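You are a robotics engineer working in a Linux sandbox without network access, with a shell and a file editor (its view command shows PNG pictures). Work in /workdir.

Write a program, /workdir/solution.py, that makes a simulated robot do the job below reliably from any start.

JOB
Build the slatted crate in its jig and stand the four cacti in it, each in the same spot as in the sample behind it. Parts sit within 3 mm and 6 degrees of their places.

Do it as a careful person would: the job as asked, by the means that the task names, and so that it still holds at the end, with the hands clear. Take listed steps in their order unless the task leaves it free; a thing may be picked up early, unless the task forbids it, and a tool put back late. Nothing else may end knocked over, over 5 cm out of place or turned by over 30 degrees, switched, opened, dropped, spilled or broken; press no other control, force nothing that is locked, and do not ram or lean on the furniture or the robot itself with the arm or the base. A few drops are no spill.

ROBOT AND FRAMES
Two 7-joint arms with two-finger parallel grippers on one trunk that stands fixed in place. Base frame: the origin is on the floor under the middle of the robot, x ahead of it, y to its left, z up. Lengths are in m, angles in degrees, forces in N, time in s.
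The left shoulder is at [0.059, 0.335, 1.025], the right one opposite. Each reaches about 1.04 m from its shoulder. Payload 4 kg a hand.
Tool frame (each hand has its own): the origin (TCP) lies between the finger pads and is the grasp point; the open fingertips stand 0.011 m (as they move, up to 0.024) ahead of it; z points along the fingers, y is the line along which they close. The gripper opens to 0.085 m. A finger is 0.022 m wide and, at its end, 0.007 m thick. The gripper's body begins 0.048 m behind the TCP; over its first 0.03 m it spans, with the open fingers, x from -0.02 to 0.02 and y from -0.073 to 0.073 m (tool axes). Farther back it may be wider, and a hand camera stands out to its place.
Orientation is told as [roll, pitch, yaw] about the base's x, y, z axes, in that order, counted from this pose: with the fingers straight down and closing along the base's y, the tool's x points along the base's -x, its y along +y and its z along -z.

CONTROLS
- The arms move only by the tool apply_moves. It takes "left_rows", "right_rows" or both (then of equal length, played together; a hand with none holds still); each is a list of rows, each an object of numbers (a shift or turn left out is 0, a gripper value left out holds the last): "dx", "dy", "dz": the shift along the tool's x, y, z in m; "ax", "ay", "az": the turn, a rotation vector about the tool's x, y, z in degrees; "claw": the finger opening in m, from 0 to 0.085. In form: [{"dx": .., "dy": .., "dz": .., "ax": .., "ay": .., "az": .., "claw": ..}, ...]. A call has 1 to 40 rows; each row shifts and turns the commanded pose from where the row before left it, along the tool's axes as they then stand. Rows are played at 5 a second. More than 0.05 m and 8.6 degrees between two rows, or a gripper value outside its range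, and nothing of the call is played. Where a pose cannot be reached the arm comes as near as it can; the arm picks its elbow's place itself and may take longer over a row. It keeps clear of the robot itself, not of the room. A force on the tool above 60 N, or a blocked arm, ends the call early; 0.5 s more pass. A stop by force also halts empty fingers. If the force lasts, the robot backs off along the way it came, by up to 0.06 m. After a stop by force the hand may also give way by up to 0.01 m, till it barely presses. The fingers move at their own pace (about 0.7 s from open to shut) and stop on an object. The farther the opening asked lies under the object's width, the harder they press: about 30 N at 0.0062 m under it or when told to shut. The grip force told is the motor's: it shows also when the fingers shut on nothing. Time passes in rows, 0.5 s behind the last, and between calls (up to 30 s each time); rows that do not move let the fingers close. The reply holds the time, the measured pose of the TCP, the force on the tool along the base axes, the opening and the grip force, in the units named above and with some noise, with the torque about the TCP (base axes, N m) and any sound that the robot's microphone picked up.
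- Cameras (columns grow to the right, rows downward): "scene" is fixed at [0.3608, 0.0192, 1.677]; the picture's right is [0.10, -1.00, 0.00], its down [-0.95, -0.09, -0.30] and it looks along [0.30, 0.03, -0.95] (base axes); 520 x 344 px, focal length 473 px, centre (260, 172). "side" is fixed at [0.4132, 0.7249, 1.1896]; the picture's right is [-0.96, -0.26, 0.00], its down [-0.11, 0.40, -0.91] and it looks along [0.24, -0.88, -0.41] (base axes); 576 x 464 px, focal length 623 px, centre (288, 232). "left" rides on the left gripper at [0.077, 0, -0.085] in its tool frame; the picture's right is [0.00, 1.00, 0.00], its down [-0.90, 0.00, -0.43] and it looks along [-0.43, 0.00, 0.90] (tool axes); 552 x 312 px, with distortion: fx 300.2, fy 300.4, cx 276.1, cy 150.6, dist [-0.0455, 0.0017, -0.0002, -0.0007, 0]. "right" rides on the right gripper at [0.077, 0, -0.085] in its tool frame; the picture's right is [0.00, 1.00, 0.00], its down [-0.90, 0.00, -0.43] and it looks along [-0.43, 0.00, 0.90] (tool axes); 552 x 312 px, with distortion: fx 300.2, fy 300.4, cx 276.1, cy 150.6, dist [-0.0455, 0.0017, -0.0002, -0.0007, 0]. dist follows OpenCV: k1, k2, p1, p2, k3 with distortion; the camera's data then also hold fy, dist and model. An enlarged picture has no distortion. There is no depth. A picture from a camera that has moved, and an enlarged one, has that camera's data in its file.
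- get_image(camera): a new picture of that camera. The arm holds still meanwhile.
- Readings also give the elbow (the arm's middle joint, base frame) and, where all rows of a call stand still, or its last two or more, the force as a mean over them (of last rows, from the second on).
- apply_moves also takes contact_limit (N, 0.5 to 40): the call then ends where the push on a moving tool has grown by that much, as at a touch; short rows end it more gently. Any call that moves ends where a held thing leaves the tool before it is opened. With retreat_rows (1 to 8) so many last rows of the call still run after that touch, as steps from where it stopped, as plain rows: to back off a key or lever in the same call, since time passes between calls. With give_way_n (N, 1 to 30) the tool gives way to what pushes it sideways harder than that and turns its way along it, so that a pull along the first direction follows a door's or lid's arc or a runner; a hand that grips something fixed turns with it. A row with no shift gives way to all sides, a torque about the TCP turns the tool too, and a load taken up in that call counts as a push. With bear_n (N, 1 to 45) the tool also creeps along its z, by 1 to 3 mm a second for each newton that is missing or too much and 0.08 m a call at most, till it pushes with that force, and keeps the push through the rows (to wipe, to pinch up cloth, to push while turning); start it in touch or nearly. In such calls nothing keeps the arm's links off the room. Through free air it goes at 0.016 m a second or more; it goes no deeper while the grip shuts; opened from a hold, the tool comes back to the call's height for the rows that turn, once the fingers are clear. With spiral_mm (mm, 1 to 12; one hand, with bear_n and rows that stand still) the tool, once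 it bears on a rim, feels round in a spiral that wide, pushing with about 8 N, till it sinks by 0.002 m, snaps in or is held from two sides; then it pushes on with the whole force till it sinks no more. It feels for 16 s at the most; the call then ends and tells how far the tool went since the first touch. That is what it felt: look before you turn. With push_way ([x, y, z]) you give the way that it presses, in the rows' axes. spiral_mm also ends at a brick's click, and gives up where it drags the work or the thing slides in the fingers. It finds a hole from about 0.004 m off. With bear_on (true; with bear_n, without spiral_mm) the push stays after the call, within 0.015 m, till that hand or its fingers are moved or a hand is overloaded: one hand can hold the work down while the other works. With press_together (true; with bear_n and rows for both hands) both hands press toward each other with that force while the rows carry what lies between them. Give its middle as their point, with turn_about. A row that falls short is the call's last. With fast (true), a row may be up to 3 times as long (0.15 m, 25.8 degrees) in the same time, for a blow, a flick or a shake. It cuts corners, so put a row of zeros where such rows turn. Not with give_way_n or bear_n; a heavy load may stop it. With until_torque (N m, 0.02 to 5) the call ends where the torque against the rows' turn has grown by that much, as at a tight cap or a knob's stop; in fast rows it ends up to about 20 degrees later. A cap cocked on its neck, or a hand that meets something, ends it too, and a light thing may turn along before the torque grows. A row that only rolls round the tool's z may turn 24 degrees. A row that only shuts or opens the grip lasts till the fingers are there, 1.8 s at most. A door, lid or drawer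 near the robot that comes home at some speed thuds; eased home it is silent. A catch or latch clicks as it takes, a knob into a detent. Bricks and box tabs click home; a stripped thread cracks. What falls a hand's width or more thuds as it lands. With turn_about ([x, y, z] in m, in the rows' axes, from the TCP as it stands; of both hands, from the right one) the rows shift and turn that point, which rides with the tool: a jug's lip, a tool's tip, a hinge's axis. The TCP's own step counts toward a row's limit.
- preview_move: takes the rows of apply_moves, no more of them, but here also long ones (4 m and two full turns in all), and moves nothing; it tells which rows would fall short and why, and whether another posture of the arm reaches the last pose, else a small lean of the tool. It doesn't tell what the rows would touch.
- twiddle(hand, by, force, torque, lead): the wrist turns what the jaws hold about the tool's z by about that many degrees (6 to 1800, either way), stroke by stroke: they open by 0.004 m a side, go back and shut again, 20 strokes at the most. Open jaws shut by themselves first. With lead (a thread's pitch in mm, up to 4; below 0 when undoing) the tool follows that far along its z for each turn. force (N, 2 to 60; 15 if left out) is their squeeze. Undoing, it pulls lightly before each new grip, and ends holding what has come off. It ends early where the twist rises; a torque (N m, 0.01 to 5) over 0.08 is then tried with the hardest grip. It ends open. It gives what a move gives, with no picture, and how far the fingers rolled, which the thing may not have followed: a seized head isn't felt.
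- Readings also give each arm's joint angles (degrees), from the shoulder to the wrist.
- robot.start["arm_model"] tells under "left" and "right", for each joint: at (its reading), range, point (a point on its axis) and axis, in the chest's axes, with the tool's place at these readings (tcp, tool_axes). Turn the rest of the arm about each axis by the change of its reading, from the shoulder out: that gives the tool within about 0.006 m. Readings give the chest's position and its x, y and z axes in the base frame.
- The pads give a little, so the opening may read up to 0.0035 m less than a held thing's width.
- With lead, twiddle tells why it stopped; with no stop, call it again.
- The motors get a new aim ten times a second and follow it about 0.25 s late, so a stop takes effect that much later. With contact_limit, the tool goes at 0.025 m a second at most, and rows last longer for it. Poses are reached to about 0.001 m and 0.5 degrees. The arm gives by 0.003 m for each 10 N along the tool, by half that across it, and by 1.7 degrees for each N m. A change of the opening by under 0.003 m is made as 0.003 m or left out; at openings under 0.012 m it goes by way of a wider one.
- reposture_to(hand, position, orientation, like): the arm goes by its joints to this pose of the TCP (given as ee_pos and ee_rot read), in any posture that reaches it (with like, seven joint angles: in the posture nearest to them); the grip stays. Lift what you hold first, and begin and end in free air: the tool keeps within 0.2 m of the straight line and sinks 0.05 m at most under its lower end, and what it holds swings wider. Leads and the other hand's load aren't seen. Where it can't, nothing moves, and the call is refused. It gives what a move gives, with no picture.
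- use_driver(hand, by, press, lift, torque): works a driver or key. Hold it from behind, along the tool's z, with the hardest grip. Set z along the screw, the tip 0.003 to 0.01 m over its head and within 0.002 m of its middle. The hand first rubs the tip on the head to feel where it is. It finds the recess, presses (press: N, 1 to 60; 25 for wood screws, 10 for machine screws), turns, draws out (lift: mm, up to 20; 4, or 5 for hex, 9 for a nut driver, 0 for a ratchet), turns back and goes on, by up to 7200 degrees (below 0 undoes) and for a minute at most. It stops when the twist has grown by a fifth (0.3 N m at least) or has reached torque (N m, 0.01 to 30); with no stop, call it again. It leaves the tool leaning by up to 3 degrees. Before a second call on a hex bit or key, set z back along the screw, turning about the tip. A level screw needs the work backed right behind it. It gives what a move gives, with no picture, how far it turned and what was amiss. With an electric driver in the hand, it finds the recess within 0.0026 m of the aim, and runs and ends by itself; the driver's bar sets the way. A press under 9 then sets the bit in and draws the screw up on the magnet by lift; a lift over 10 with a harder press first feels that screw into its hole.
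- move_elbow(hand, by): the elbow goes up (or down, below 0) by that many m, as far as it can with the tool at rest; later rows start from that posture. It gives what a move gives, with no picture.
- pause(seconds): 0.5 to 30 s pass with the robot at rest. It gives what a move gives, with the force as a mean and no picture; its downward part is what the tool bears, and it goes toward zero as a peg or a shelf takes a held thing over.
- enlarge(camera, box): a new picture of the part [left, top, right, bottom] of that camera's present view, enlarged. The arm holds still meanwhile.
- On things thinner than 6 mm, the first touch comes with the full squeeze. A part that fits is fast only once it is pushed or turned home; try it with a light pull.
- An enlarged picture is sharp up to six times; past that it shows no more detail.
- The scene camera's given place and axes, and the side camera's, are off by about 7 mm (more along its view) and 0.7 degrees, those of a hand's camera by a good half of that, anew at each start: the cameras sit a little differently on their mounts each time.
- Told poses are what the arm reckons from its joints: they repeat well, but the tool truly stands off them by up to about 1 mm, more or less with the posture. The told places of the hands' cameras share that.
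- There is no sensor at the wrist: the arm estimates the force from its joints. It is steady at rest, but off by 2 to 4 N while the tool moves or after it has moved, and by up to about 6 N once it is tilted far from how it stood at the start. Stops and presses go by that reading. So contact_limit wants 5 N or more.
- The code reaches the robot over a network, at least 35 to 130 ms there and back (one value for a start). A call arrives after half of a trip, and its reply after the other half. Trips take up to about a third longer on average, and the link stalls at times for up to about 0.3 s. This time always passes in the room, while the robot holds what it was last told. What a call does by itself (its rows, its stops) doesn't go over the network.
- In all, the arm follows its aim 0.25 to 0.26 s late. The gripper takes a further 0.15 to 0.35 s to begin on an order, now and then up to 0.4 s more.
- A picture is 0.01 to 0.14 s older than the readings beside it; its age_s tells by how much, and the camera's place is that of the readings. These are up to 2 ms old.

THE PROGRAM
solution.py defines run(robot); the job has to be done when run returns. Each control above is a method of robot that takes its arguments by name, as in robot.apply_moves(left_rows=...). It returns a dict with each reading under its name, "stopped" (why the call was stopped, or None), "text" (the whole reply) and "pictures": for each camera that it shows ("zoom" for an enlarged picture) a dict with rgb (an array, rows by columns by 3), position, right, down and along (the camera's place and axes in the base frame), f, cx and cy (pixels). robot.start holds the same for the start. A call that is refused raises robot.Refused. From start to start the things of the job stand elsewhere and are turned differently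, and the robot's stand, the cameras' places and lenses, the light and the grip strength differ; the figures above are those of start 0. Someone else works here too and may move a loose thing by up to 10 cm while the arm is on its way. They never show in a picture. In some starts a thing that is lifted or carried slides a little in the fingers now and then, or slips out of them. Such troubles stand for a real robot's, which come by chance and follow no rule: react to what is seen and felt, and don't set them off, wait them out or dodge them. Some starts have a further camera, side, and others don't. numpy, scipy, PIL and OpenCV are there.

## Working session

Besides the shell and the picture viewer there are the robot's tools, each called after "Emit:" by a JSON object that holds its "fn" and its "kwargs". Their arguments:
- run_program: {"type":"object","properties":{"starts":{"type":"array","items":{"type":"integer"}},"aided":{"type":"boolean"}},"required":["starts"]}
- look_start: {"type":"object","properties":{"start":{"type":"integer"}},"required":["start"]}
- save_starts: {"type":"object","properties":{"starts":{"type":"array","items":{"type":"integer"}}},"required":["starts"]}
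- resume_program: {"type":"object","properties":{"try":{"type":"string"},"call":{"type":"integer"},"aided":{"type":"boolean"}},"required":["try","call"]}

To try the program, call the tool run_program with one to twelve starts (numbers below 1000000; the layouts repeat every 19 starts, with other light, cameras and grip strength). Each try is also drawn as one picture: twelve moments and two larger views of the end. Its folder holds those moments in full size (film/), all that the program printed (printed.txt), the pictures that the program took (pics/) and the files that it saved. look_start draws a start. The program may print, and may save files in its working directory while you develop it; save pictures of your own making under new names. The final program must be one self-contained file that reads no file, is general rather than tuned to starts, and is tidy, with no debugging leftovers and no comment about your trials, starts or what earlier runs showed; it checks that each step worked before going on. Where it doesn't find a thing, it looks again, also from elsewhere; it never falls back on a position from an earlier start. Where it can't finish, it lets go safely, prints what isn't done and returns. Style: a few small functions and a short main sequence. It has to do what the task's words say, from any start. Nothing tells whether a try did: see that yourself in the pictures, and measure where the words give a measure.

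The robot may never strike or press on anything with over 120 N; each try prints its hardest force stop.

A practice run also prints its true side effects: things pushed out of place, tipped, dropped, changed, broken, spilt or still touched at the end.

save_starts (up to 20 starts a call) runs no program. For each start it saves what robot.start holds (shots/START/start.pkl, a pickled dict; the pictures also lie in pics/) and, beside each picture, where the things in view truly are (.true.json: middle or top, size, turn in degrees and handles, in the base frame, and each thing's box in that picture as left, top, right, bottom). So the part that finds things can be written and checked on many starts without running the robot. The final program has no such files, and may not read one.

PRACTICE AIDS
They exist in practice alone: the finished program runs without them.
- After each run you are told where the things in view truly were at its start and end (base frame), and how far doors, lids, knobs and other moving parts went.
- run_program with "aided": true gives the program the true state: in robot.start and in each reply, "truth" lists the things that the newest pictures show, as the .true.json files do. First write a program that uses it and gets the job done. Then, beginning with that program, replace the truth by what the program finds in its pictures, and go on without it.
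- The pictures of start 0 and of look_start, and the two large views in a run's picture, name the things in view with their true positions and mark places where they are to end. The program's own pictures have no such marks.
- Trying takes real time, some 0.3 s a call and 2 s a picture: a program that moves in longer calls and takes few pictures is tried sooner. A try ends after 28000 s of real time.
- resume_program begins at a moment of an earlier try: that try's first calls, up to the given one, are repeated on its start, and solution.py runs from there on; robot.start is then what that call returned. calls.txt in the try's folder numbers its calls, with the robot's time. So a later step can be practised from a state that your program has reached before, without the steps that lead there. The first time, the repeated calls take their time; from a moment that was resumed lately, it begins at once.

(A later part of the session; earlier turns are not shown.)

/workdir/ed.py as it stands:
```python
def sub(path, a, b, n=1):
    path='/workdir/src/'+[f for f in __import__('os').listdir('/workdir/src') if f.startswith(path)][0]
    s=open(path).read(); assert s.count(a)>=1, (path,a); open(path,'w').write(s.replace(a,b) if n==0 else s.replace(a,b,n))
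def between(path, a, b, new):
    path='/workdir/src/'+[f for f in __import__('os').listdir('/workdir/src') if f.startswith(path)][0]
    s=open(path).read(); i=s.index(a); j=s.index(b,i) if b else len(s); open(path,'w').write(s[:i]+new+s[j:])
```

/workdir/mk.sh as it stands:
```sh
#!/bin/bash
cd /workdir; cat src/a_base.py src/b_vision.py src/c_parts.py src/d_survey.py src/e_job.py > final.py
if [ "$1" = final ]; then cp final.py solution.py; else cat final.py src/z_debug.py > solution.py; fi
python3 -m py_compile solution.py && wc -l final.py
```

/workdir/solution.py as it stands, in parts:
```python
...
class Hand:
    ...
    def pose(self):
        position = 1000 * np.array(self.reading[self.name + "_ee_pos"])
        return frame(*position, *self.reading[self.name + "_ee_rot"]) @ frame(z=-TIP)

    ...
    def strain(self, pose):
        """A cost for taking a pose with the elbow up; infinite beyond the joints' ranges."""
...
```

```bash
cd /workdir && cat src/d_survey.py; sed -n 1,280p src/e_job.py
```

```text
# ---------------------------------------------------------------- surveying the table

# A pattern lists a colour, its weight, and the points over a thing's foot that show it.
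JIG_LOOK = [("board", 1, ring(61, 78, 6)), ("white", 1, ring(42, 56, 16)), ("table", 0.5, ring(76, 96, 0))]
SLAT_RACK_LOOK = [("board", 1, ring(105, 52, 5)), ("table", 1, ring(118, 65, 0)),
                  ("board", 0.5, lattice([-80, -40, 0, 40, 80], [-18, 18], [5]))]
SIDE_RACK_LOOK = [("board", 1, ring(46, 73, 5)[:15]), ("table", 1, ring(58, 86, 0)[:15]),
                  ("table", -1, ring(25, 60, 60)), ("board", -1, ring(20, 50, 55)), ("green", -1, ring(25, 60, 65)),
                  ("white", 0.5, lattice([-25, 23], [-58, 58], [73]))]
SAMPLE_LOOK = [("green", 1, lattice([-17.5, 17.5], [-23, 23], [46, 54, 62])), ("green", -1, ring(50, 58, 50)),
               ("table", -1, ring(50, 58, 50)), ("white", 0.5, lattice([-42, 42], [-58, 58], [59]))]
PLANT_LOOK = [("green", 1, axis(36, 43, 50)), ("green", -1, ring(24, 24, 40))]
BARE_LOOK = [("table", 1, np.r_[ring(26, 26, 0), ring(12, 12, 0)])]


def evidence(views, pattern, places):
    """How well the views show a pattern at each of some places, which are spots or poses."""
    total = 0
    for colour, weight, points in pattern:
        shown, seen = 0, 0.2
        for view in views:
            pixels = view.pixels(places[:, None] + points if places.ndim == 2 else carry(places, points))
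            free = read(view.free, pixels, order=0)
            shown, seen = shown + free * read(view.colours[colour], pixels), seen + free
        total = total + weight * (shown / seen).mean(axis=1)
    return total / sum(max(weight, 0) for _, weight, _ in pattern)


def table_spots(step):
    return lattice(np.arange(480, 980, step), np.arange(-480, 420, step), [TABLE])


def find_fixture(views, pattern, taken):
    """Where a jig or rack stands on the table, away from the poses taken, and how clear that is."""
    spots = table_spots(8)
    for pose in taken:
        spots = spots[norm(spots - pose[:3, 3], axis=1) > 120]
    spots = spots[evidence(views, pattern, spots).argmax()] + lattice(*[np.arange(-8, 9, 2)] * 2, [0])
    scores = evidence(views, pattern, spots)
    return frame(*spots[scores.argmax()]), scores.max()


def find_sample(views, crate):
    """Roughly where the sample stands behind the jig."""
    spots = crate[:3, 3] + lattice(np.arange(100, 320, 3), np.arange(-200, 200, 3), [22])
    best = (-np.inf, None)
    for yaw in range(-42, 43, 6):
        pattern = [(colour, weight, carry(frame(yaw=yaw), points)) for colour, weight, points in SAMPLE_LOOK]
        scores = evidence(views, pattern, spots)
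        if scores.max() > best[0]:
            best = (scores.max(), frame(*spots[scores.argmax()], yaw=yaw))
    return best[1]


def best_order(scores):
    """The kinds, hole by hole, that suit a table of scores best, and their lead over the next best order."""
    totals = {order: sum(row[kind] for row, kind in zip(scores, order)) for order in itertools.permutations(KINDS)}
    first, second = sorted(totals, key=totals.get, reverse=True)[:2]
    return first, totals[first] - totals[second]


def likely_spots(views, spots, count):
    """The spots at which something slim and green stands, the clearest first."""
    scores, found = evidence(views, PLANT_LOOK, spots), []
    while len(found) < count and scores.max() > 0.3:
        found.append(spots[scores.argmax()])
        scores[norm(spots - found[-1], axis=1) < 25] = 0
    return found


def fit_cactus(views, kind, spot, within):
    """The best pose of this kind of cactus standing near a spot, and its agreement."""
    yaws, model = [0] if kind.turns is ALL_ROUND else range(0, 360, 45), cactus_model(kind)
    fits = [locate(views, model, frame(*spot, yaw=yaw), [within, within, 0, 0, 0, 24]) for yaw in yaws]
    pose, score = max(fits, key=lambda fit: fit[1])
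    colours = [(colour, weight, carry(pose, points) - pose[:3, 3]) for colour, weight, points in crown(kind)]
    colours.append((kind.pot, 1, lattice([-11], [-5, 0, 5], [10, 19])))
    return pose, (score + evidence(views, colours, pose[None, :3, 3])[0]) / 2


def likely_poses(views, part, spots, count):
    """The poses near the spots, standing, leaning or lying, that look most like a part."""
    def likeness(middles):
        return evidence(views, part.look, middles.reshape(-1, 4, 4) @ inv(part.middle)).reshape(middles.shape[:-2])

    spots = spots[evidence(views, [(part.look[0][0], 1, axis(0))], spots) > 0.75]
    if not len(spots):
        return []
    rolls = CHANCE.choice([-90, -90, -65, -35, 0, 35, 65, 90, 90] if part.flat else [5, 30, 55, 75, 90, 90], 30000)
    poses = frames(np.c_[CHANCE.choice(spots, len(rolls)), rolls, 0 * rolls, CHANCE.uniform(0, 360, len(rolls))])
    poses = poses @ frames(lattice(*[[0]] * 5, CHANCE.choice(part.turns, len(rolls))))
    poses = poses[np.argsort(-likeness(poses))[:count]]
    for size in np.geomspace(5, 0.8, 16):
        tried = poses[:, None] @ frames(np.r_[[[0] * 6], CHANCE.normal(0, size, (59, 6))] * [1, 1, 1, 2, 2, 2])
        scores = likeness(tried)
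        poses = tried[np.arange(len(poses)), scores.argmax(axis=1)]
    scores = scores.max(axis=1)
    return list(poses[np.argsort(-scores)[:(scores > 0.3).sum()]] @ inv(part.middle))


def vouched(views, part, pose, scores):
    """The mean of the views' scores for a pose, by how much of the part each can see; less for what none sees."""
    seen = np.array([view.sees(carry(pose, part.bulk[:, :3])) for view in views])
    return seen.mean(axis=1) @ scores / max(seen.mean(axis=1).sum(), 1.5) * seen.any(axis=0).mean()


def fit_standing(views, part, guess):
    """The best pose of a wooden part that stands upright near a guess, and its agreement."""
    pose = part.resting(frames(values_of(guess @ part.middle) * [1, 1, 1, 0, 0, 1]) @ inv(part.middle), TABLE + 12)
    for spread in ((20, 14, 16, 0, 0, 7), (20, 2, 3, 0, 3, 3)):
        pose, _ = locate(views, part.model, pose, spread)
    return pose, vouched(views, part, pose, [part.standing(view, pose, (3, 2, 0, 0, 0, 2))[1] for view in views])


def fit_fallen(views, part, guess):
    """The best pose of a part that stands, leans or lies near a guess, and its agreement."""
    spot, best, tried = part.centre(guess), (guess, 0.0), []
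    spots = spot + lattice(*[np.arange(-24, 25, 3)] * 2, np.arange(-15, 13, 3))
    for pose in [guess] + likely_poses(views, part, spots, 40):
        if len(tried) < 8 and all(part.apart(pose, other) > 8 for other in tried):
            tried.append(pose)
            pose, joint = locate(views, part.shape, pose, (3, 3, 3, 7, 4, 4 if part.flat else 25), pose @ part.middle)
            single = [locate([view], part.shape, pose, (3, 3, 0, 0, 0, 2), frame(*spot))[1] for view in views]
            score = vouched(views, part, pose, (2 * np.array(single) + joint) / 3)
            best = max(best, (pose, score), key=lambda fit: fit[1])
    fits = [fit_standing(views, part, pose) for pose in (guess, guess @ frame(yaw=180), best[0]) if part.flat]
    return max((fit for fit in fits if fit[1] > 0.58), key=lambda fit: fit[1], default=best)


def fit_held(views, part, expected, pivot):
    """The best pose of a part that may have slid or turned between the fingertips (the pivot), and its agreement."""
    fits, wide = [], lattice([0, -11, 11, -22, 22] if part.flat else [0], [0, -11, 11, -22, 22, -33, 33])
    for changes in (wide[:3], wide[3:]):
        guesses = [pivot @ frame(x, pitch=turn) @ inv(pivot) @ expected for x, turn in changes]
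        fits += [locate(views, part.outline, guess, part.wobble, pivot) for guess in guesses]
        pose, score = max(fits, key=lambda fit: fit[1] - 0.005 * sum(mismatch(fit[0], expected)))
        if score > 0.52:
            break
    return pose, score


def calibrate(hand, crate):
    """Learn how the hand's camera sits on its mount, from the crate's floor and the fingers; gives the floor's pose."""
    floor, matches, tips = wooden(FLOOR_EDGES), [], {}
    hand.other.rest()
    for yaw, pitch, distance in ((0, -12, 290), (90, 10, 260), (270, 0, 270), (180, 25, 250)):
        hand.move(hand.aiming(crate[:3, 3], distance, yaw * hand.side, pitch), opening=AJAR)
        view = hand.look(carry(crate, FLOOR_EDGES[:, 0]), 20)
        tips[view.with_fingers()] = hand.pose
        pose, _ = locate([view], floor, crate, [22, 22, 0, 0, 0, 6])
        pose, score = locate([view], floor, pose, [4, 4, 14, 1, 1, 1])
        if score > 0.5:
            matches += matched(traced([view], floor, pose), pose, 0.7)
    if len(matches) < 3:
        raise Stuck("the crate's floor cannot be made out")

    def place(values, view):
        return view.pose @ inv(view.told @ frames(values[:6])) @ tips.get(view, crate @ frames(values[6:]))

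    values, spread = np.zeros(12), np.array([12, 12, 25, 2, 2, 2, 30, 30, 0.3, 0.1, 0.1, 10])
    for tolerance in (10, 2):
        values = adjusted(matches, place, spread, values, tolerance)
    for view in tips:
        pose, _ = locate([view], fingertips(hand.opening), place(values, view), [0, 3, 0, 0, 0, 0])
        matches += matched(traced([view], fingertips(hand.opening), pose), pose, 0.7)
    for tolerance in (2, 0.4):
        values = adjusted(matches, place, spread, values, tolerance)
    hand.mount = frames(values[:6])
    return crate @ frames(values[6:])


# ---------------------------------------------------------------- planning

SILL = block((SILL_EDGE, -500, 900), (SILL_EDGE + 30, 500, 920), 20, 5)
SAMPLE_BULK = np.r_[block((-48, -62, -29), (48, 62, 53), 14, 5), block((-20, -30, 66), (20, 30, 79), 14, 6)]
ASIDES = [frame(yaw=137.5 * n) @ frame(0.42 * n ** 0.5) @ frame(yaw=-137.5 * n) for n in range(36)]
LANDING = 9
Plan = namedtuple("Plan", "cost hand grip goal")


def clearance(poses, opening, spheres):
    """The least gap between a hand in these poses and the spheres."""
    boxes = hand_boxes(opening)
    middles, halves, least = boxes.mean(axis=1), (boxes[:, 1] - boxes[:, 0]) / 2, 80.0
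    for pose in poses:
        local = shifted(inv(pose), spheres)
        local = local[norm(local[:, :2], axis=1) < 180]
        gaps = norm(np.maximum(np.abs(local[:, None, :3] - middles) - halves, 0), axis=2) - local[:, 3:]
        over_table = (carry(pose, middles)[:, 2] - halves @ np.abs(pose[2, :3])).min() - TABLE
        least = min(gaps.min(initial=least), over_table)
    return least


def way(hand, pose, rise):
    """Poses along a hand's way up from a pose: first straight up, then to the travelling height."""
    low = hand.over(pose, rise)
    high = hand.aloft(low, OVER_ALL + 50)
    return [pose, hand.over(pose, rise / 2), low, frame(*(high - low)[:3, 3] / 2) @ low, high]


def effort(hand, pose, upright, rise, opening, spheres):
    """A cost for coming down to a pose, the last of the way without leaning; infinite if there is no room."""
    cost = max(hand.strain(pose), hand.strain(raised(pose, upright)))
    gap = clearance(way(hand, pose, rise), opening, spheres) if cost < np.inf else 0
    return cost + max(10 - gap, 0) / 2 if gap > 2.5 else np.inf


def best_plan(hands, part, grips, goals, spheres, handed=False):
    """The easiest way to take a part and bring it to one of the goals (pairs of pose and cost), if any."""
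    best, starts = Plan(np.inf, None, None, None), []
    for hand, grip in itertools.product(hands, grips):
        taking = 0 if handed else effort(hand, part.pose @ grip.pose, 10, part.rise, grip.wide, spheres)
        starts.append((taking + grip.cost, hand, grip))
    for start, hand, grip in sorted(starts, key=lambda entry: entry[0]):
        for goal, cost in goals:
            swing = abs(hand.turn_of(goal @ grip.pose)[2] - hand.turn_of(part.pose @ grip.pose)[2])
            cost += start + swing / 180 * (0.5 + abs(angles(grip.pose)[1]) / 15)
            if cost < best.cost:
                cost += effort(hand, goal @ grip.pose, part.entry, part.entry, grip.loose, spheres)
                best = Plan(cost, hand, grip, goal) if cost < best.cost else best
    return best if best.hand else None


def meeting(giver, hold, grip, place):
    """The easiest pose for a part to pass from a hold of one hand to a grip of the other, and its cost."""
    a, b = hold.pose[:3, 2], grip.pose[:3, 2]
    y, z = giver.side * (a - b) / norm(a - b), (a + b) / norm(a + b)
    fork = frame(*grip.pose[:3, 3])
    fork[:3, :3] = np.column_stack([np.cross(y, z), y, z])
    poses = [frame(*place, 0, pitch, yaw) @ inv(fork) for pitch in (-10, -25, 5, 20) for yaw in (0, -25, 25)]
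    costs = [giver.strain(pose @ hold.pose) + giver.other.strain(pose @ grip.pose) for pose in poses]
    return poses[np.argmin(costs)], min(costs) + abs(a @ b) * 3


def passing_grips(giver, part, hold, place):
    """The grips by which the other hand can take a part out of a hold."""
    body = shifted(raised(hold.pose, 2 * TABLE), hand_bulk(hold.wide, 7))
    for grip in part.grips:
        grip = grip._replace(wide=grip.width + 22)
        if -0.56 < hold.pose[:3, 2] @ grip.pose[:3, 2] < 0.45:
            gap = clearance([raised(grip.pose, 2 * TABLE + by) for by in (0, 25, 60)], grip.wide, body)
            if gap > 5:
                yield grip._replace(cost=grip.cost + max(15 - gap, 0) + meeting(giver, hold, grip, place)[1])


def best_holds(hands, part, spheres):
    """The hands and holds that can pick up a fallen part, the easiest first."""
    holds = []
    for hand, hold in itertools.product(hands, part.fallen_grips()):
        pose = raised(part.pose @ hold.pose, LANDING)
        if clearance([pose], hold.wide, part.spheres()) > 0.5:
            holds.append((hold.cost + effort(hand, pose, 10, 30, hold.wide, spheres), hand, hold))
    return [(hand, hold) for cost, hand, hold in sorted(holds, key=lambda entry: entry[0]) if cost < np.inf]


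# ---------------------------------------------------------------- the work

class Job:
    """What is known of the table, and the steps that the hands take on it."""

    def __init__(self, robot):
        self.hands = left, right = Hand(robot, "left"), Hand(robot, "right")
        left.other, right.other = right, left
        self.crate, self.sample = frame(), None
        self.parts, self.fixtures = [], []
        self.views, self.first_views, self.before = [], [], []

    @property
    def sides(self):
        return self.parts[:2]

    def overlook(self, x, y, points=None):
        """Pictures from both hands, held high on either side of a place on the table."""
        share, y = np.clip((x - 640) / 220, -0.7, 1.2), np.clip(y, -260, 260)
        leftward = y + 160 > self.hands[0].pose[1, 3]
        for hand in self.hands[::1 if leftward else -1]:
            target = (640 + 220 * share, y + 160 * hand.side, 750)
            hand.travel(hand.aiming(target, 470 + 50 * share, 0, 4 - 18 * share), opening=AJAR)
        return [self.picture(hand, points) for hand in self.hands]

    def picture(self, hand, points):
        """A picture in which the battens and the walls built so far count as screens."""
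        view = hand.look(points)
        view.hide(self.crate, BATTEN_BOXES)
        for part in self.parts:
            if part.flat and part.done:
                view.hide(part.pose, part.boxes)
        return view

    def close_up(self, spot, reach):
        """Pictures of a spot from either side and from above."""
        points, hand = spot + ring(reach, reach, 0), self.hands[int(spot[1] < 0)]
        views = self.overlook(*spot[:2], points)
        hand.other.rest()
        hand.travel(hand.aiming(spot, 340, 180, 30))
        views.append(self.picture(hand, points))
        for view in views:
            view.hide(self.sample, WALL_BOXES)
        return views

    def find_crate(self):
        """Find the jig, and set the cameras right by the floor that lies in it."""
        for x, y in ((660, -50), (760, 50), (560, 0)):
            jig, score = find_fixture(self.overlook(x, y), JIG_LOOK, [])
            if score > 0.5:
                floors = [calibrate(hand, raised(jig, 18)) for hand in self.hands]
                self.hands[1].rest()
                return frames(np.mean([values_of(floor) for floor in floors], axis=0))
        raise Stuck("the jig was not found")

    def find_rack(self, name, pattern, pieces, slots, bulk):
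        """The poses of the parts that stand in a rack."""
        pieces = np.concatenate([moved(slot, pieces) for slot in slots])
        for x, y in ((660, -50), (760, -150), (760, 100), (560, 0)):
            rack, likeness = find_fixture(self.overlook(x, self.crate[1, 3] + y), pattern, [self.crate])
            views = self.overlook(*rack[:2, 3], carry(rack, pieces[:, 0]))
            rack, score = locate(views, wooden(pieces), rack, (14, 14, 0, 0, 0, 8))
            if likeness + score > 0.85:
                self.fixtures.append(shifted(rack, bulk))
                return [rack @ slot for slot in slots]
        raise Stuck(f"the {name} were not found")

    def read_sample(self):
        """Find the sample; gives a cactus for each hole, to be stood and turned as there."""
        scores = [dict.fromkeys(KINDS, 0.0) for _ in HOLES]
        for aside in (0, -70, 70, -130):
            rough = find_sample(self.overlook(880, self.crate[1, 3] + aside), self.crate)
            views = self.overlook(rough[0, 3], rough[1, 3] + aside, carry(rough, TOP_EDGES[:, 0]))
            self.sample, score = locate(views, wooden(TOP_EDGES), rough, (14, 14, 3, 0, 0, 8))
            if score < 0.35:
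                continue
            fits = [{name: fit_cactus(views, kind, (self.sample @ hole)[:3, 3], 3) for name, kind in KINDS.items()}
                    for hole in HOLES]
            for row, fit in zip(scores, fits):
                row.update({name: row[name] + fit[name][1] for name in KINDS})
            order, lead = best_order(scores)
            if lead > 0.25:
                turns = [angles(inv(self.sample) @ fit[name][0])[2] for name, fit in zip(order, fits)]
                return [Cactus(name, hole @ frame(yaw=turn)) for name, hole, turn in zip(order, HOLES, turns)]
        raise Stuck("the sample cannot be read")

    def survey(self):
        """Find the crate's floor, read the sample and find every part."""
        for hand in self.hands:
            hand.rest()
        self.crate = self.find_crate()
        self.fixtures = [shifted(self.crate, JIG_BULK)]
        slats = self.find_rack("end slats", SLAT_RACK_LOOK, SLAT_EDGES, SLAT_SLOTS, SLAT_RACK_BULK)
        sides = self.find_rack("sides", SIDE_RACK_LOOK, SIDE_EDGES, SIDE_SLOTS, SIDE_RACK_BULK)
        self.parts = [Side("side", *poses) for poses in zip(sides, SIDE_SEATS)]
        self.parts += [Slat("end slat", *poses) for poses in zip(slats, SLAT_SEATS)]
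        self.parts += sorted(self.read_sample(), key=lambda cactus: cactus.kind.stems[:, 2].max())
        self.find_cacti()
        self.first_views = self.views

    def loose_cacti(self):
        return [part for part in self.parts if isinstance(part, Cactus) and not part.done]

    def twins(self, part):
        return [other for other in self.parts if other is not part and other.name == part.name]

    def glance(self):
        return self.overlook(640, self.crate[1, 3] - 50)

    def scan(self):
        """Take pictures of the whole table."""
        far = self.overlook(860, self.crate[1, 3] - 50)
        self.views = self.glance() + far

    def spots(self, step, *boxes):
        """Spots all over the table, but for some crates."""
        spots = table_spots(step)
        for box in boxes:
            spots = spots[(np.abs(carry(inv(box), spots)[:, :2]) > [58, 72]).any(axis=1)]
        return spots

    def find_cacti(self):
        """Look over the whole table for the cacti that are not yet in the crate, standing or fallen."""
        self.scan()
        missing = self.loose_cacti()
        for spot in likely_spots(self.views, self.spots(3, self.sample, self.crate), len(missing) + 4):
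            if missing:
                views = self.overlook(*spot[:2], spot + lattice([-8, 8], [-8, 8], [0, 95]))
                fits = [(*fit_cactus(views, cactus.kind, spot, 10), cactus) for cactus in missing]
                pose, score, cactus = max(fits, key=lambda fit: fit[1])
                if score > 0.47:
                    cactus.pose = pose
                    missing.remove(cactus)
        for cactus in missing:
            self.find_fallen(cactus)

    def leads(self, part):
        """Rough poses for a part, where things have changed: since the survey, and at the crate of late."""
        spots = self.spots(4, self.sample)
        aside = np.abs(carry(inv(self.crate), spots))
        outside, near = (aside[:, :2] > [58, 72]).any(axis=1) & (aside[:, 1] < 345), aside.max(axis=1) < 100
        for earlier, chosen in ((self.first_views, outside), (self.before, near)):
            places = (spots[chosen, None] + axis(*range(2, 90, 6))).reshape(-1, 3)
            poses = likely_poses(list(map(View.since, self.views, earlier)) or self.views, part, places, 80)
            for _ in range(3):
                yield from poses[:1]
                poses = [pose for pose in poses if norm(part.centre(pose) - part.centre(poses[0])) > 25]

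    def find_fallen(self, part):
        """Look for a part that has fallen, with less trust in a place where it was missed; True if it is found."""
        reach, best = norm(shifted(inv(part.middle), part.bulk)[:, :3], axis=1).max() + 10, (None, 0.4)
        for guess in self.leads(part):
            pose, score = fit_fallen(self.close_up(part.centre(guess), reach), part, guess)
            for places, doubt in (([twin.pose for twin in self.twins(part)], 1), (part.misses, 0.15)):
                score -= doubt * any(norm(part.centre(pose) - part.centre(place)) < 8 for place in places)
            best = max(best, (pose, score), key=lambda fit: fit[1])
            if score > 0.55:
                break
        if best[0] is not None:
            part.pose = part.resting(best[0])
        return best[0] is not None

    def search(self, part):
        """Look for a lost part; a wooden one that has not fallen anywhere is next looked for in its rack."""
        part.misses += [part.pose] * (part.pose is not None)
        if isinstance(part, Cactus):
            return self.find_cacti()
        self.scan()
        if not self.find_fallen(part):
            part.pose = part.slot

    def obstacles(self, without):
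        others = [part.spheres() for part in self.parts if part.pose is not None and part not in without]
        return np.concatenate([SILL, shifted(self.sample, SAMPLE_BULK)] + others)

    def seats(self, part):
        return [(self.crate @ part.seat @ frame(yaw=turn), 0.5 * (turn != 0)) for turn in part.turns]

    def parking(self, part):
        """Goals where a part can stand aside: across the battens, in its rack, or on bare table before the jig."""
        if isinstance(part, Side):
            return [(self.crate @ frame(x, 0, 68, yaw=angles(part.seat)[2] + turn), abs(x) / 20 + turn / 60)
                    for x in (0, -14, 20) for turn in (0, 180)]
        if isinstance(part, Slat):
            return [(part.slot @ frame(yaw=turn), 0.0) for turn in part.turns]
        spots = carry(self.crate, lattice(np.arange(-165, -104, 15), np.arange(-280, 61, 10), [-18]))
        gaps = norm(spots[:, None, :2] - self.obstacles([])[:, :2], axis=2).min(axis=1)
        bare = evidence(self.views, BARE_LOOK, spots) > 0.6
        scores = np.minimum(gaps, 90) * bare - 0.02 * norm(spots - self.crate[:3, 3], axis=1)
        return [(frame(*spots[scores.argmax()], yaw=turn), 0.0) for turn in part.turns if scores.max() > 30]

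    def clear_the_way(self, part):
        """Stand aside the cactus that is in the way, or the part itself to take it differently; or take a twin first."""
        cacti = [cactus for cactus in self.loose_cacti() if cactus.pose is not None]
```

```bash
cd /workdir && sed -n 280,600p src/e_job.py
```

```text
        cacti = [cactus for cactus in self.loose_cacti() if cactus.pose is not None]
        plans = (best_plan(self.hands, part, part.grips, goals, self.obstacles([part] + cacti))
                 for goals in (self.seats(part), self.parking(part)))
        for wish in filter(None, plans):
            poses = way(wish.hand, part.pose @ wish.grip.pose, part.rise) + [wish.goal @ wish.grip.pose]
            gaps = {cactus: clearance(poses, wish.grip.wide, cactus.spheres()) for cactus in cacti} | {part: 3}
            for cactus in sorted(cacti, key=gaps.get):
                plan = self.fetch(cactus, self.parking(cactus)) if gaps[cactus] <= 3 else None
                if plan:
                    return self.stand(plan.hand, cactus, plan.goal)
        spares = [twin for twin in self.twins(part) if not twin.done and not twin.misses]
        if not spares or len(part.misses) < 2:
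            raise Lost(part, "there is no room to take it")
        return part.swap(spares[-1])

    def fetch(self, part, goals):
        """Take a part in a way that suits one of the goals; gives the plan, or None if there is no such way."""
        for _ in range(6):
            plan = best_plan(self.hands, part, part.grips, goals, self.obstacles([part]))
            if plan is None:
                return None
            self.hover(plan.hand, part, plan.grip, part.rise)
            if self.look_over(plan.hand, part) < 8:
                self.pinch(plan.hand, part, plan.grip, part.rise)
                self.lift(plan.hand, part, plan.grip, part.rise)
                return plan
        raise Lost(part, "it cannot be made out clearly")

    def best_rescue(self, part, place):
        """A hand and hold for a fallen part, with a plan to stand it up or for the other hand to seat it; or None."""
        spheres, parking = self.obstacles([part]), self.parking(part)
        for hand, hold in best_holds(self.hands, part, np.concatenate([spheres] + self.fixtures))[:50]:
            if hold.pose[2, 2] > 0.6:
                plan = best_plan([hand], part, [hold], parking, spheres, handed=True)
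            else:
                grips = passing_grips(hand, part, hold, place)
                plan = best_plan([hand.other], part, grips, self.seats(part), spheres, handed=True)
            if plan:
                return hand, hold, plan
        return None

    def rescue(self, part):
        """Pick up a fallen part, and pass it on if it lay flat; gives the plan from there, or None if there is none."""
        place = carry(self.crate, [(-60, -130, 180)])[0]
        for _ in range(4):
            rescue = self.best_rescue(part, place)
            if rescue is None:
                return None
            hand, hold, plan = rescue
            self.hover(hand, part, hold, 40)
            if self.look_over(hand, part) < 4:
                self.pinch(hand, part, hold, 40)
                self.lift(hand, part, hold, 40)
                if plan.hand is not hand:
                    self.hand_over(hand, part, plan.grip, meeting(hand, hold, plan.grip, place)[0])
                return plan
        raise Lost(part, "it cannot be made out clearly")

    def hand_over(self, giver, part, grip, pose):
        """Pass the held part to the other hand, at that pose."""
        taker, lying = giver.other, part.pose
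        for hand, goal, opening in ((giver, pose @ inv(part.held), None), (taker, pose @ grip.pose, grip.wide)):
            start = hand.over(goal, 70 * (hand is taker))
            if not (hand.travel(hand.hanging(start), opening=opening) and hand.move(start, 20)):
                raise Stuck("the hands cannot be brought together")
        part.pose = giver.pose @ part.held
        try:
            self.pinch(taker, part, grip, 70)
            giver.grip(part.grip.loose)
            taker.load, part.grip, part.held = part, grip, inv(grip.pose)
            giver.move(giver.aim @ frame(z=60), 8)
        finally:
            part.pose = lying
            for hand in (giver, taker) if taker.load else (taker, giver):
                hand.move(hand.hanging(hand.aim), 20)

    def hover(self, hand, part, grip, rise):
        hand.other.rest()
        hand.go(hand.over(part.pose @ grip.pose, rise), opening=grip.wide)
        if abs(hand.opening - grip.wide) > 3:
            hand.grip(grip.wide)

    def look_over(self, hand, part):
        """Correct a part's pose from the hand above it; gives how far off it was."""
        view = hand.look(part.spheres()[:, :3], 20)
        if part.tilt < 10:
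            pose, score = part.standing(view, part.pose, part.slack)
        else:
            pivot = frame(*part.centre(part.pose))
            pose, _ = locate([view], part.shape, part.pose, (10, 10, 0, 0, 0, 6), pivot)
            pose, score = locate([view], part.shape, pose, (2, 2, 2, 2, 2, 1), pivot)
            pose = part.resting(pose)
        if score < 0.4:
            raise Lost(part, "it is not where it was seen")
        (shift, turn), part.pose = mismatch(pose @ part.middle, part.pose @ part.middle), pose
        if part.flat and mismatch(pose, part.slot)[0] < 4:
            part.slot = pose
        return max(shift, turn / 3)

    def pinch(self, hand, part, grip, rise):
        """Come down by touch and shut the fingers on a part; if they catch on something else, a little higher."""
        goal = part.pose @ grip.pose
        hand.move(hand.over(goal, rise), 5)
        free = hand.feel(goal, 4, 8)
        if free or hand.pose[2, 3] - goal[2, 3] < LANDING * grip.fallen:
            for higher in (0 if free else tuck(grip.wide) - tuck(grip.width), 2):
                if higher:
                    hand.move(raised(hand.aim, higher))
                hand.grip(max(grip.width - SQUEEZE, 0))
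                if hand.holds(grip):
                    return
                hand.grip(grip.wide)
        hand.move(hand.over(goal, rise), 8)
        raise Lost(part, "the fingers did not get hold of it")

    def lift(self, hand, part, grip, rise):
        hand.load, part.grip = part, grip
        part.held = part.squared(inv(hand.pose) @ part.pose)
        hand.move(hand.over(hand.aim, 10), 2.5)
        hand.move(hand.over(part.pose @ grip.pose, rise), 5)

    def ferry(self, hand, part, pose):
        """Carry the held part to a pose, passing over everything on the table."""
        hanging = hand.pose[2, 3] - part.lowest(hand.pose @ part.held)
        hand.go(hand.over(pose @ inv(part.held), 0), OVER_ALL + hanging)

    def let_go(self, hand, part, pose, rise):
        hand.grip(part.grip.loose)
        part.pose = pose
        hand.move(hand.over(hand.aim, rise), 8)

    def stand(self, hand, part, goal):
        """Set the held part down by touch alone."""
        self.ferry(hand, part, raised(goal, part.rise))
        hand.feel(raised(goal, -3) @ inv(part.held), 3, 6)
        self.let_go(hand, part, goal, part.rise)

    def watch(self, hand, spheres):
        """Bring the other hand's camera to where it sees a thing at this hand's fingers from the side."""
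        watcher, body, points = hand.other, hand.spheres(), carry(inv(hand.pose), spheres[:, :3])
        target = spheres[:, :3].mean(axis=0) + [0, 0, 20]

        def cost(pose):
            unseen = struck(hand_boxes(hand.opening), (inv(hand.pose) @ pose @ watcher.camera)[:3, 3], points, 1).mean()
            cramped, sideways = max(75 - clearance([pose], AJAR, body), 0), abs(pose[:3, 0] @ hand.pose[:3, 1])
            return watcher.strain(pose) / 4 + cramped / 10 + 4 * unseen + norm(pose[:3, 3] - target) / 200 - 2 * sideways

        best = min((watcher.aiming(target, distance, yaw * watcher.side, -32)
                    for yaw in (-20, 0, 20, 245, 270, 295, 320) for distance in (340, 390, 450)), key=cost)
        if mismatch(watcher.pose, best)[0] > 30:
            watcher.travel(best, opening=AJAR)

    def sight(self, hand, spheres, walls=True):
        """A picture of a part in the crate, set right by floor and walls, and how far off those seemed to stand."""
        view = hand.look(np.r_[spheres[:, :3], carry(self.crate, lattice([-48, 48], [-62, 62], [0, 59]))], 10)
        bodies = [spheres] + [part.spheres() for part in self.parts if part.done]
        marks = FLOOR_EDGES[view.clear_of(bodies, carry(self.crate, FLOOR_EDGES[:, 0]))]
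        if walls and all(side.done for side in self.sides):
            marks = np.r_[marks, WALL_EDGES[view.clear_of([spheres], carry(self.crate, WALL_EDGES[:, 0]))]]
        offset = locate([view], wooden(marks), self.crate, (4, 4, 0.1, 0.1, 0.1, 1.5))[0] @ inv(self.crate)
        view.pose = inv(offset) @ view.pose
        view.screens += [(inv(self.crate) @ view.pose, WALL_BOXES)] * walls
        return view, offset

    def measure(self, hand, part):
        """See from both hands how the part lies in one; gives how far the crate seems to stand off from it."""
        spheres = shifted(hand.pose @ part.held, part.bulk)
        self.watch(hand, spheres)
        (own, offset), (other, _) = self.sight(hand, spheres), self.sight(hand.other, spheres)
        holder = inv(offset) @ hand.pose
        pivot = frame(*carry(holder, [(0, 0, 10)])[0], yaw=angles(holder)[2])
        pose, score = fit_held([own, other], part, holder @ part.squared(part.held), pivot)
        if score < 0.25:
            raise Stuck("it cannot be seen in the hand")
        part.held = inv(holder) @ pose
        return offset

    def dip(self, hand, part, seat):
        """Dip a slat into its grooves and look again: one that catches turns in the fingers, too lightly to be felt."""
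        before, free = part.held, hand.feel(raised(seat, part.entry - 14), 3, 7)
        hand.move(raised(seat, part.entry), 4)
        self.measure(hand, part)
        return free and part.apart(before, part.held) < 4

    def lower(self, hand, part, seats):
        """Lower the hand by touch toward each in turn of some poses that may seat its part; True once one does."""
        for seat in seats:
            hand.move(raised(seat, part.clear), 4)
            if isinstance(part, Slat) and not self.dip(hand, part, seat):
                break
            hand.feel(raised(seat, 3), 4, 7)
            if hand.pose[2, 3] - seat[2, 3] < part.leeway + 1.8:
                hand.feel(raised(seat, -6), 1.5, 7)
            if hand.pose[2, 3] - seat[2, 3] < part.leeway:
                return True
            if hand.pose[2, 3] - seat[2, 3] < part.clear - 6:
                hand.move(raised(hand.aim, 8), 2)
                break
        hand.move(raised(seat, part.entry), 4)
        return False

    def insert(self, hand, part, goal):
        """Line the held part up by sight and lower it into its seat, a little more aside at each new try."""
        self.ferry(hand, part, raised(goal, part.entry))
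        part.pose, asides = goal, itertools.cycle(ASIDES)
        for _ in range(16):
            before = part.held
            offset = self.measure(hand, part)
            if isinstance(part, Cactus):
                goal = goal @ frame(yaw=angles(inv(before) @ part.held)[2])
            seat = offset @ goal @ inv(part.held)
            if hand.stretch(seat) > REACH or clearance([seat], part.grip.loose, self.obstacles([part])) < 0.5:
                raise Stuck("it has turned too far in the fingers")
            if part.apart(before, part.held) >= 4:
                hand.travel(raised(seat, part.entry), hand.pose[2, 3])
            elif self.lower(hand, part, (next(asides) @ seat for _ in range(part.pokes))):
                return self.let_go(hand, part, goal, part.entry)
        raise Stuck("it will not go in")

    def judge(self, views, part):
        """Settle from some views whether a part sits in its seat."""
        pose, score = locate(views, part.model, part.pose, part.settle, part.pose @ part.foot)
        off = inv(self.crate @ part.seat @ part.foot) @ pose @ part.foot
        part.done = score > 0.3 and norm(off[:3, 3] / part.tolerance) < 1 and off[2, 2] > np.cos(np.radians(6))
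        if score <= 0.3:
            raise Lost(part, "it cannot be seen in its seat")
        part.pose = pose

    def lean(self, views, side):
        upright = self.crate @ side.seat
        pose, _ = locate(views, side.model, upright, (1, 0.5, 0.5, 7, 0, 0.5), upright @ side.foot)
        return abs(angles(inv(upright) @ pose)[0])

    def inspect(self, hand, part):
        """See from both hands whether a part has stayed in its seat; a side that leans is stood upright."""
        planted = isinstance(part, Cactus)
        views = [self.sight(camera, part.spheres(), planted)[0] for camera in (hand, hand.other)]
        self.judge(views, part)
        for side in self.sides * 2:
            if side.done and not planted and self.lean(views, side) > 1.4 and self.straighten(side):
                views = [self.sight(camera, side.spheres(), walls=False)[0] for camera in self.hands]

    def review(self):
        """Look at the finished crate from both sides, for a cactus that a later one has put out of place."""
        cacti = [part for part in self.parts if isinstance(part, Cactus)]
        self.overlook(*self.crate[:2, 3])
        views = [self.sight(hand, np.concatenate([cactus.spheres() for cactus in cacti]))[0] for hand in self.hands]
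        for cactus in cacti:
            with contextlib.suppress(Lost):
                self.judge(views, cactus)

    def straighten(self, side):
        """Stand a side upright by shutting the fingers on it where it belongs; False if no hand can get at it."""
        side.pose = upright = self.crate @ side.seat
        grips = [grip._replace(wide=24) for grip in side.grips]
        plan = best_plan(self.hands, side, grips, [(upright, 0.0)], self.obstacles([side]))
        if plan:
            self.hover(plan.hand, side, plan.grip, side.rise)
            side.pose, side.grip = self.sight(plan.hand, side.spheres(), walls=False)[1] @ upright, plan.grip
            self.pinch(plan.hand, side, plan.grip, side.rise)
            self.let_go(plan.hand, side, upright, side.rise)
            self.watch(plan.hand, side.spheres())
        return plan is not None

    def put_back(self):
        """Set down whatever is held: as it lay, or where it can stand. A wooden part levels itself as it lands."""
        for hand in self.hands:
            part = hand.load
            if part:
                if part.flat and not part.grip.fallen:
                    part.held = inv(part.grip.pose)
                goals = [(part.pose, 0.0)] if part.grip.fallen else self.parking(part) or self.seats(part)
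                goal, _ = min(goals, key=lambda goal: goal[1] + hand.strain(goal[0] @ inv(part.held)))
                self.stand(hand, part, goal)

    def go_at(self, part):
        """The next thing to do toward seating a part."""
        if part.pose is None:
            raise Lost(part, "it has not been found")
        plan = self.fetch(part, self.seats(part)) if part.tilt < 55 else None
        if plan is None and part.tilt > 20:
            plan = self.rescue(part)
        if plan is None:
            self.clear_the_way(part)
        elif plan.grip.fallen:
            self.stand(plan.hand, part, plan.goal)
        else:
            self.insert(plan.hand, part, plan.goal)
            self.inspect(plan.hand, part)

    def install(self, part):
        """Go at a part until it is seen to sit in its place."""
        self.before = self.glance()
        for _ in range(12):
            try:
                self.put_back()
                self.go_at(part)
            except Stuck as reason:
                print(f"{part.name}: {reason}")
                if isinstance(reason, Lost):
                    self.search(reason.part)
            if part.done:
                return
        raise Stuck(f"the {part.name} could not be put in its place")


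def run(robot):
    job = Job(robot)
    try:
        job.survey()
        for part in job.parts:
            job.install(part)
        job.review()
        for cactus in job.loose_cacti():
            job.install(cactus)
    except (Stuck, robot.Refused) as reason:
        left = ", ".join(part.name for part in job.parts if not part.done) or "the whole job"
        print(f"Stopped, as {reason}. Not done: {left}.")
    for step in (job.put_back, *(hand.rest for hand in job.hands)):
        with contextlib.suppress(Stuck, robot.Refused):
            step()
```

```bash
cd /workdir && python3 - <<'E'
from ed import *
sub('e','''"""Stand aside the cactus that is in the way, or the part itself to take it differently; or take a twin first."""''','''"""Stand aside a cactus that is in the way, or the part itself to take it anew; or take a twin first."""''')
sub('e','''            return watcher.strain(pose) / 4 + cramped / 10 + 4 * unseen + norm(pose[:3, 3] - target) / 200 - 2 * sideways
''','''            far = norm(pose[:3, 3] - target)
            return watcher.strain(pose) / 4 + cramped / 10 + 4 * unseen + far / 200 - 2 * sideways
''')
E
./mk.sh final; awk 'length>120' solution.py; python3 -m pyflakes solution.py 2>&1 | head; grep -n "open(\|print(\|truth\|pickle\|\.json" solution.py; cp -r src src_048
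```

```text
1598 final.py
python3.13: No module named pyflakes
1576:                print(f"{part.name}: {reason}")
1595:        print(f"Stopped, as {reason}. Not done: {left}.")
```

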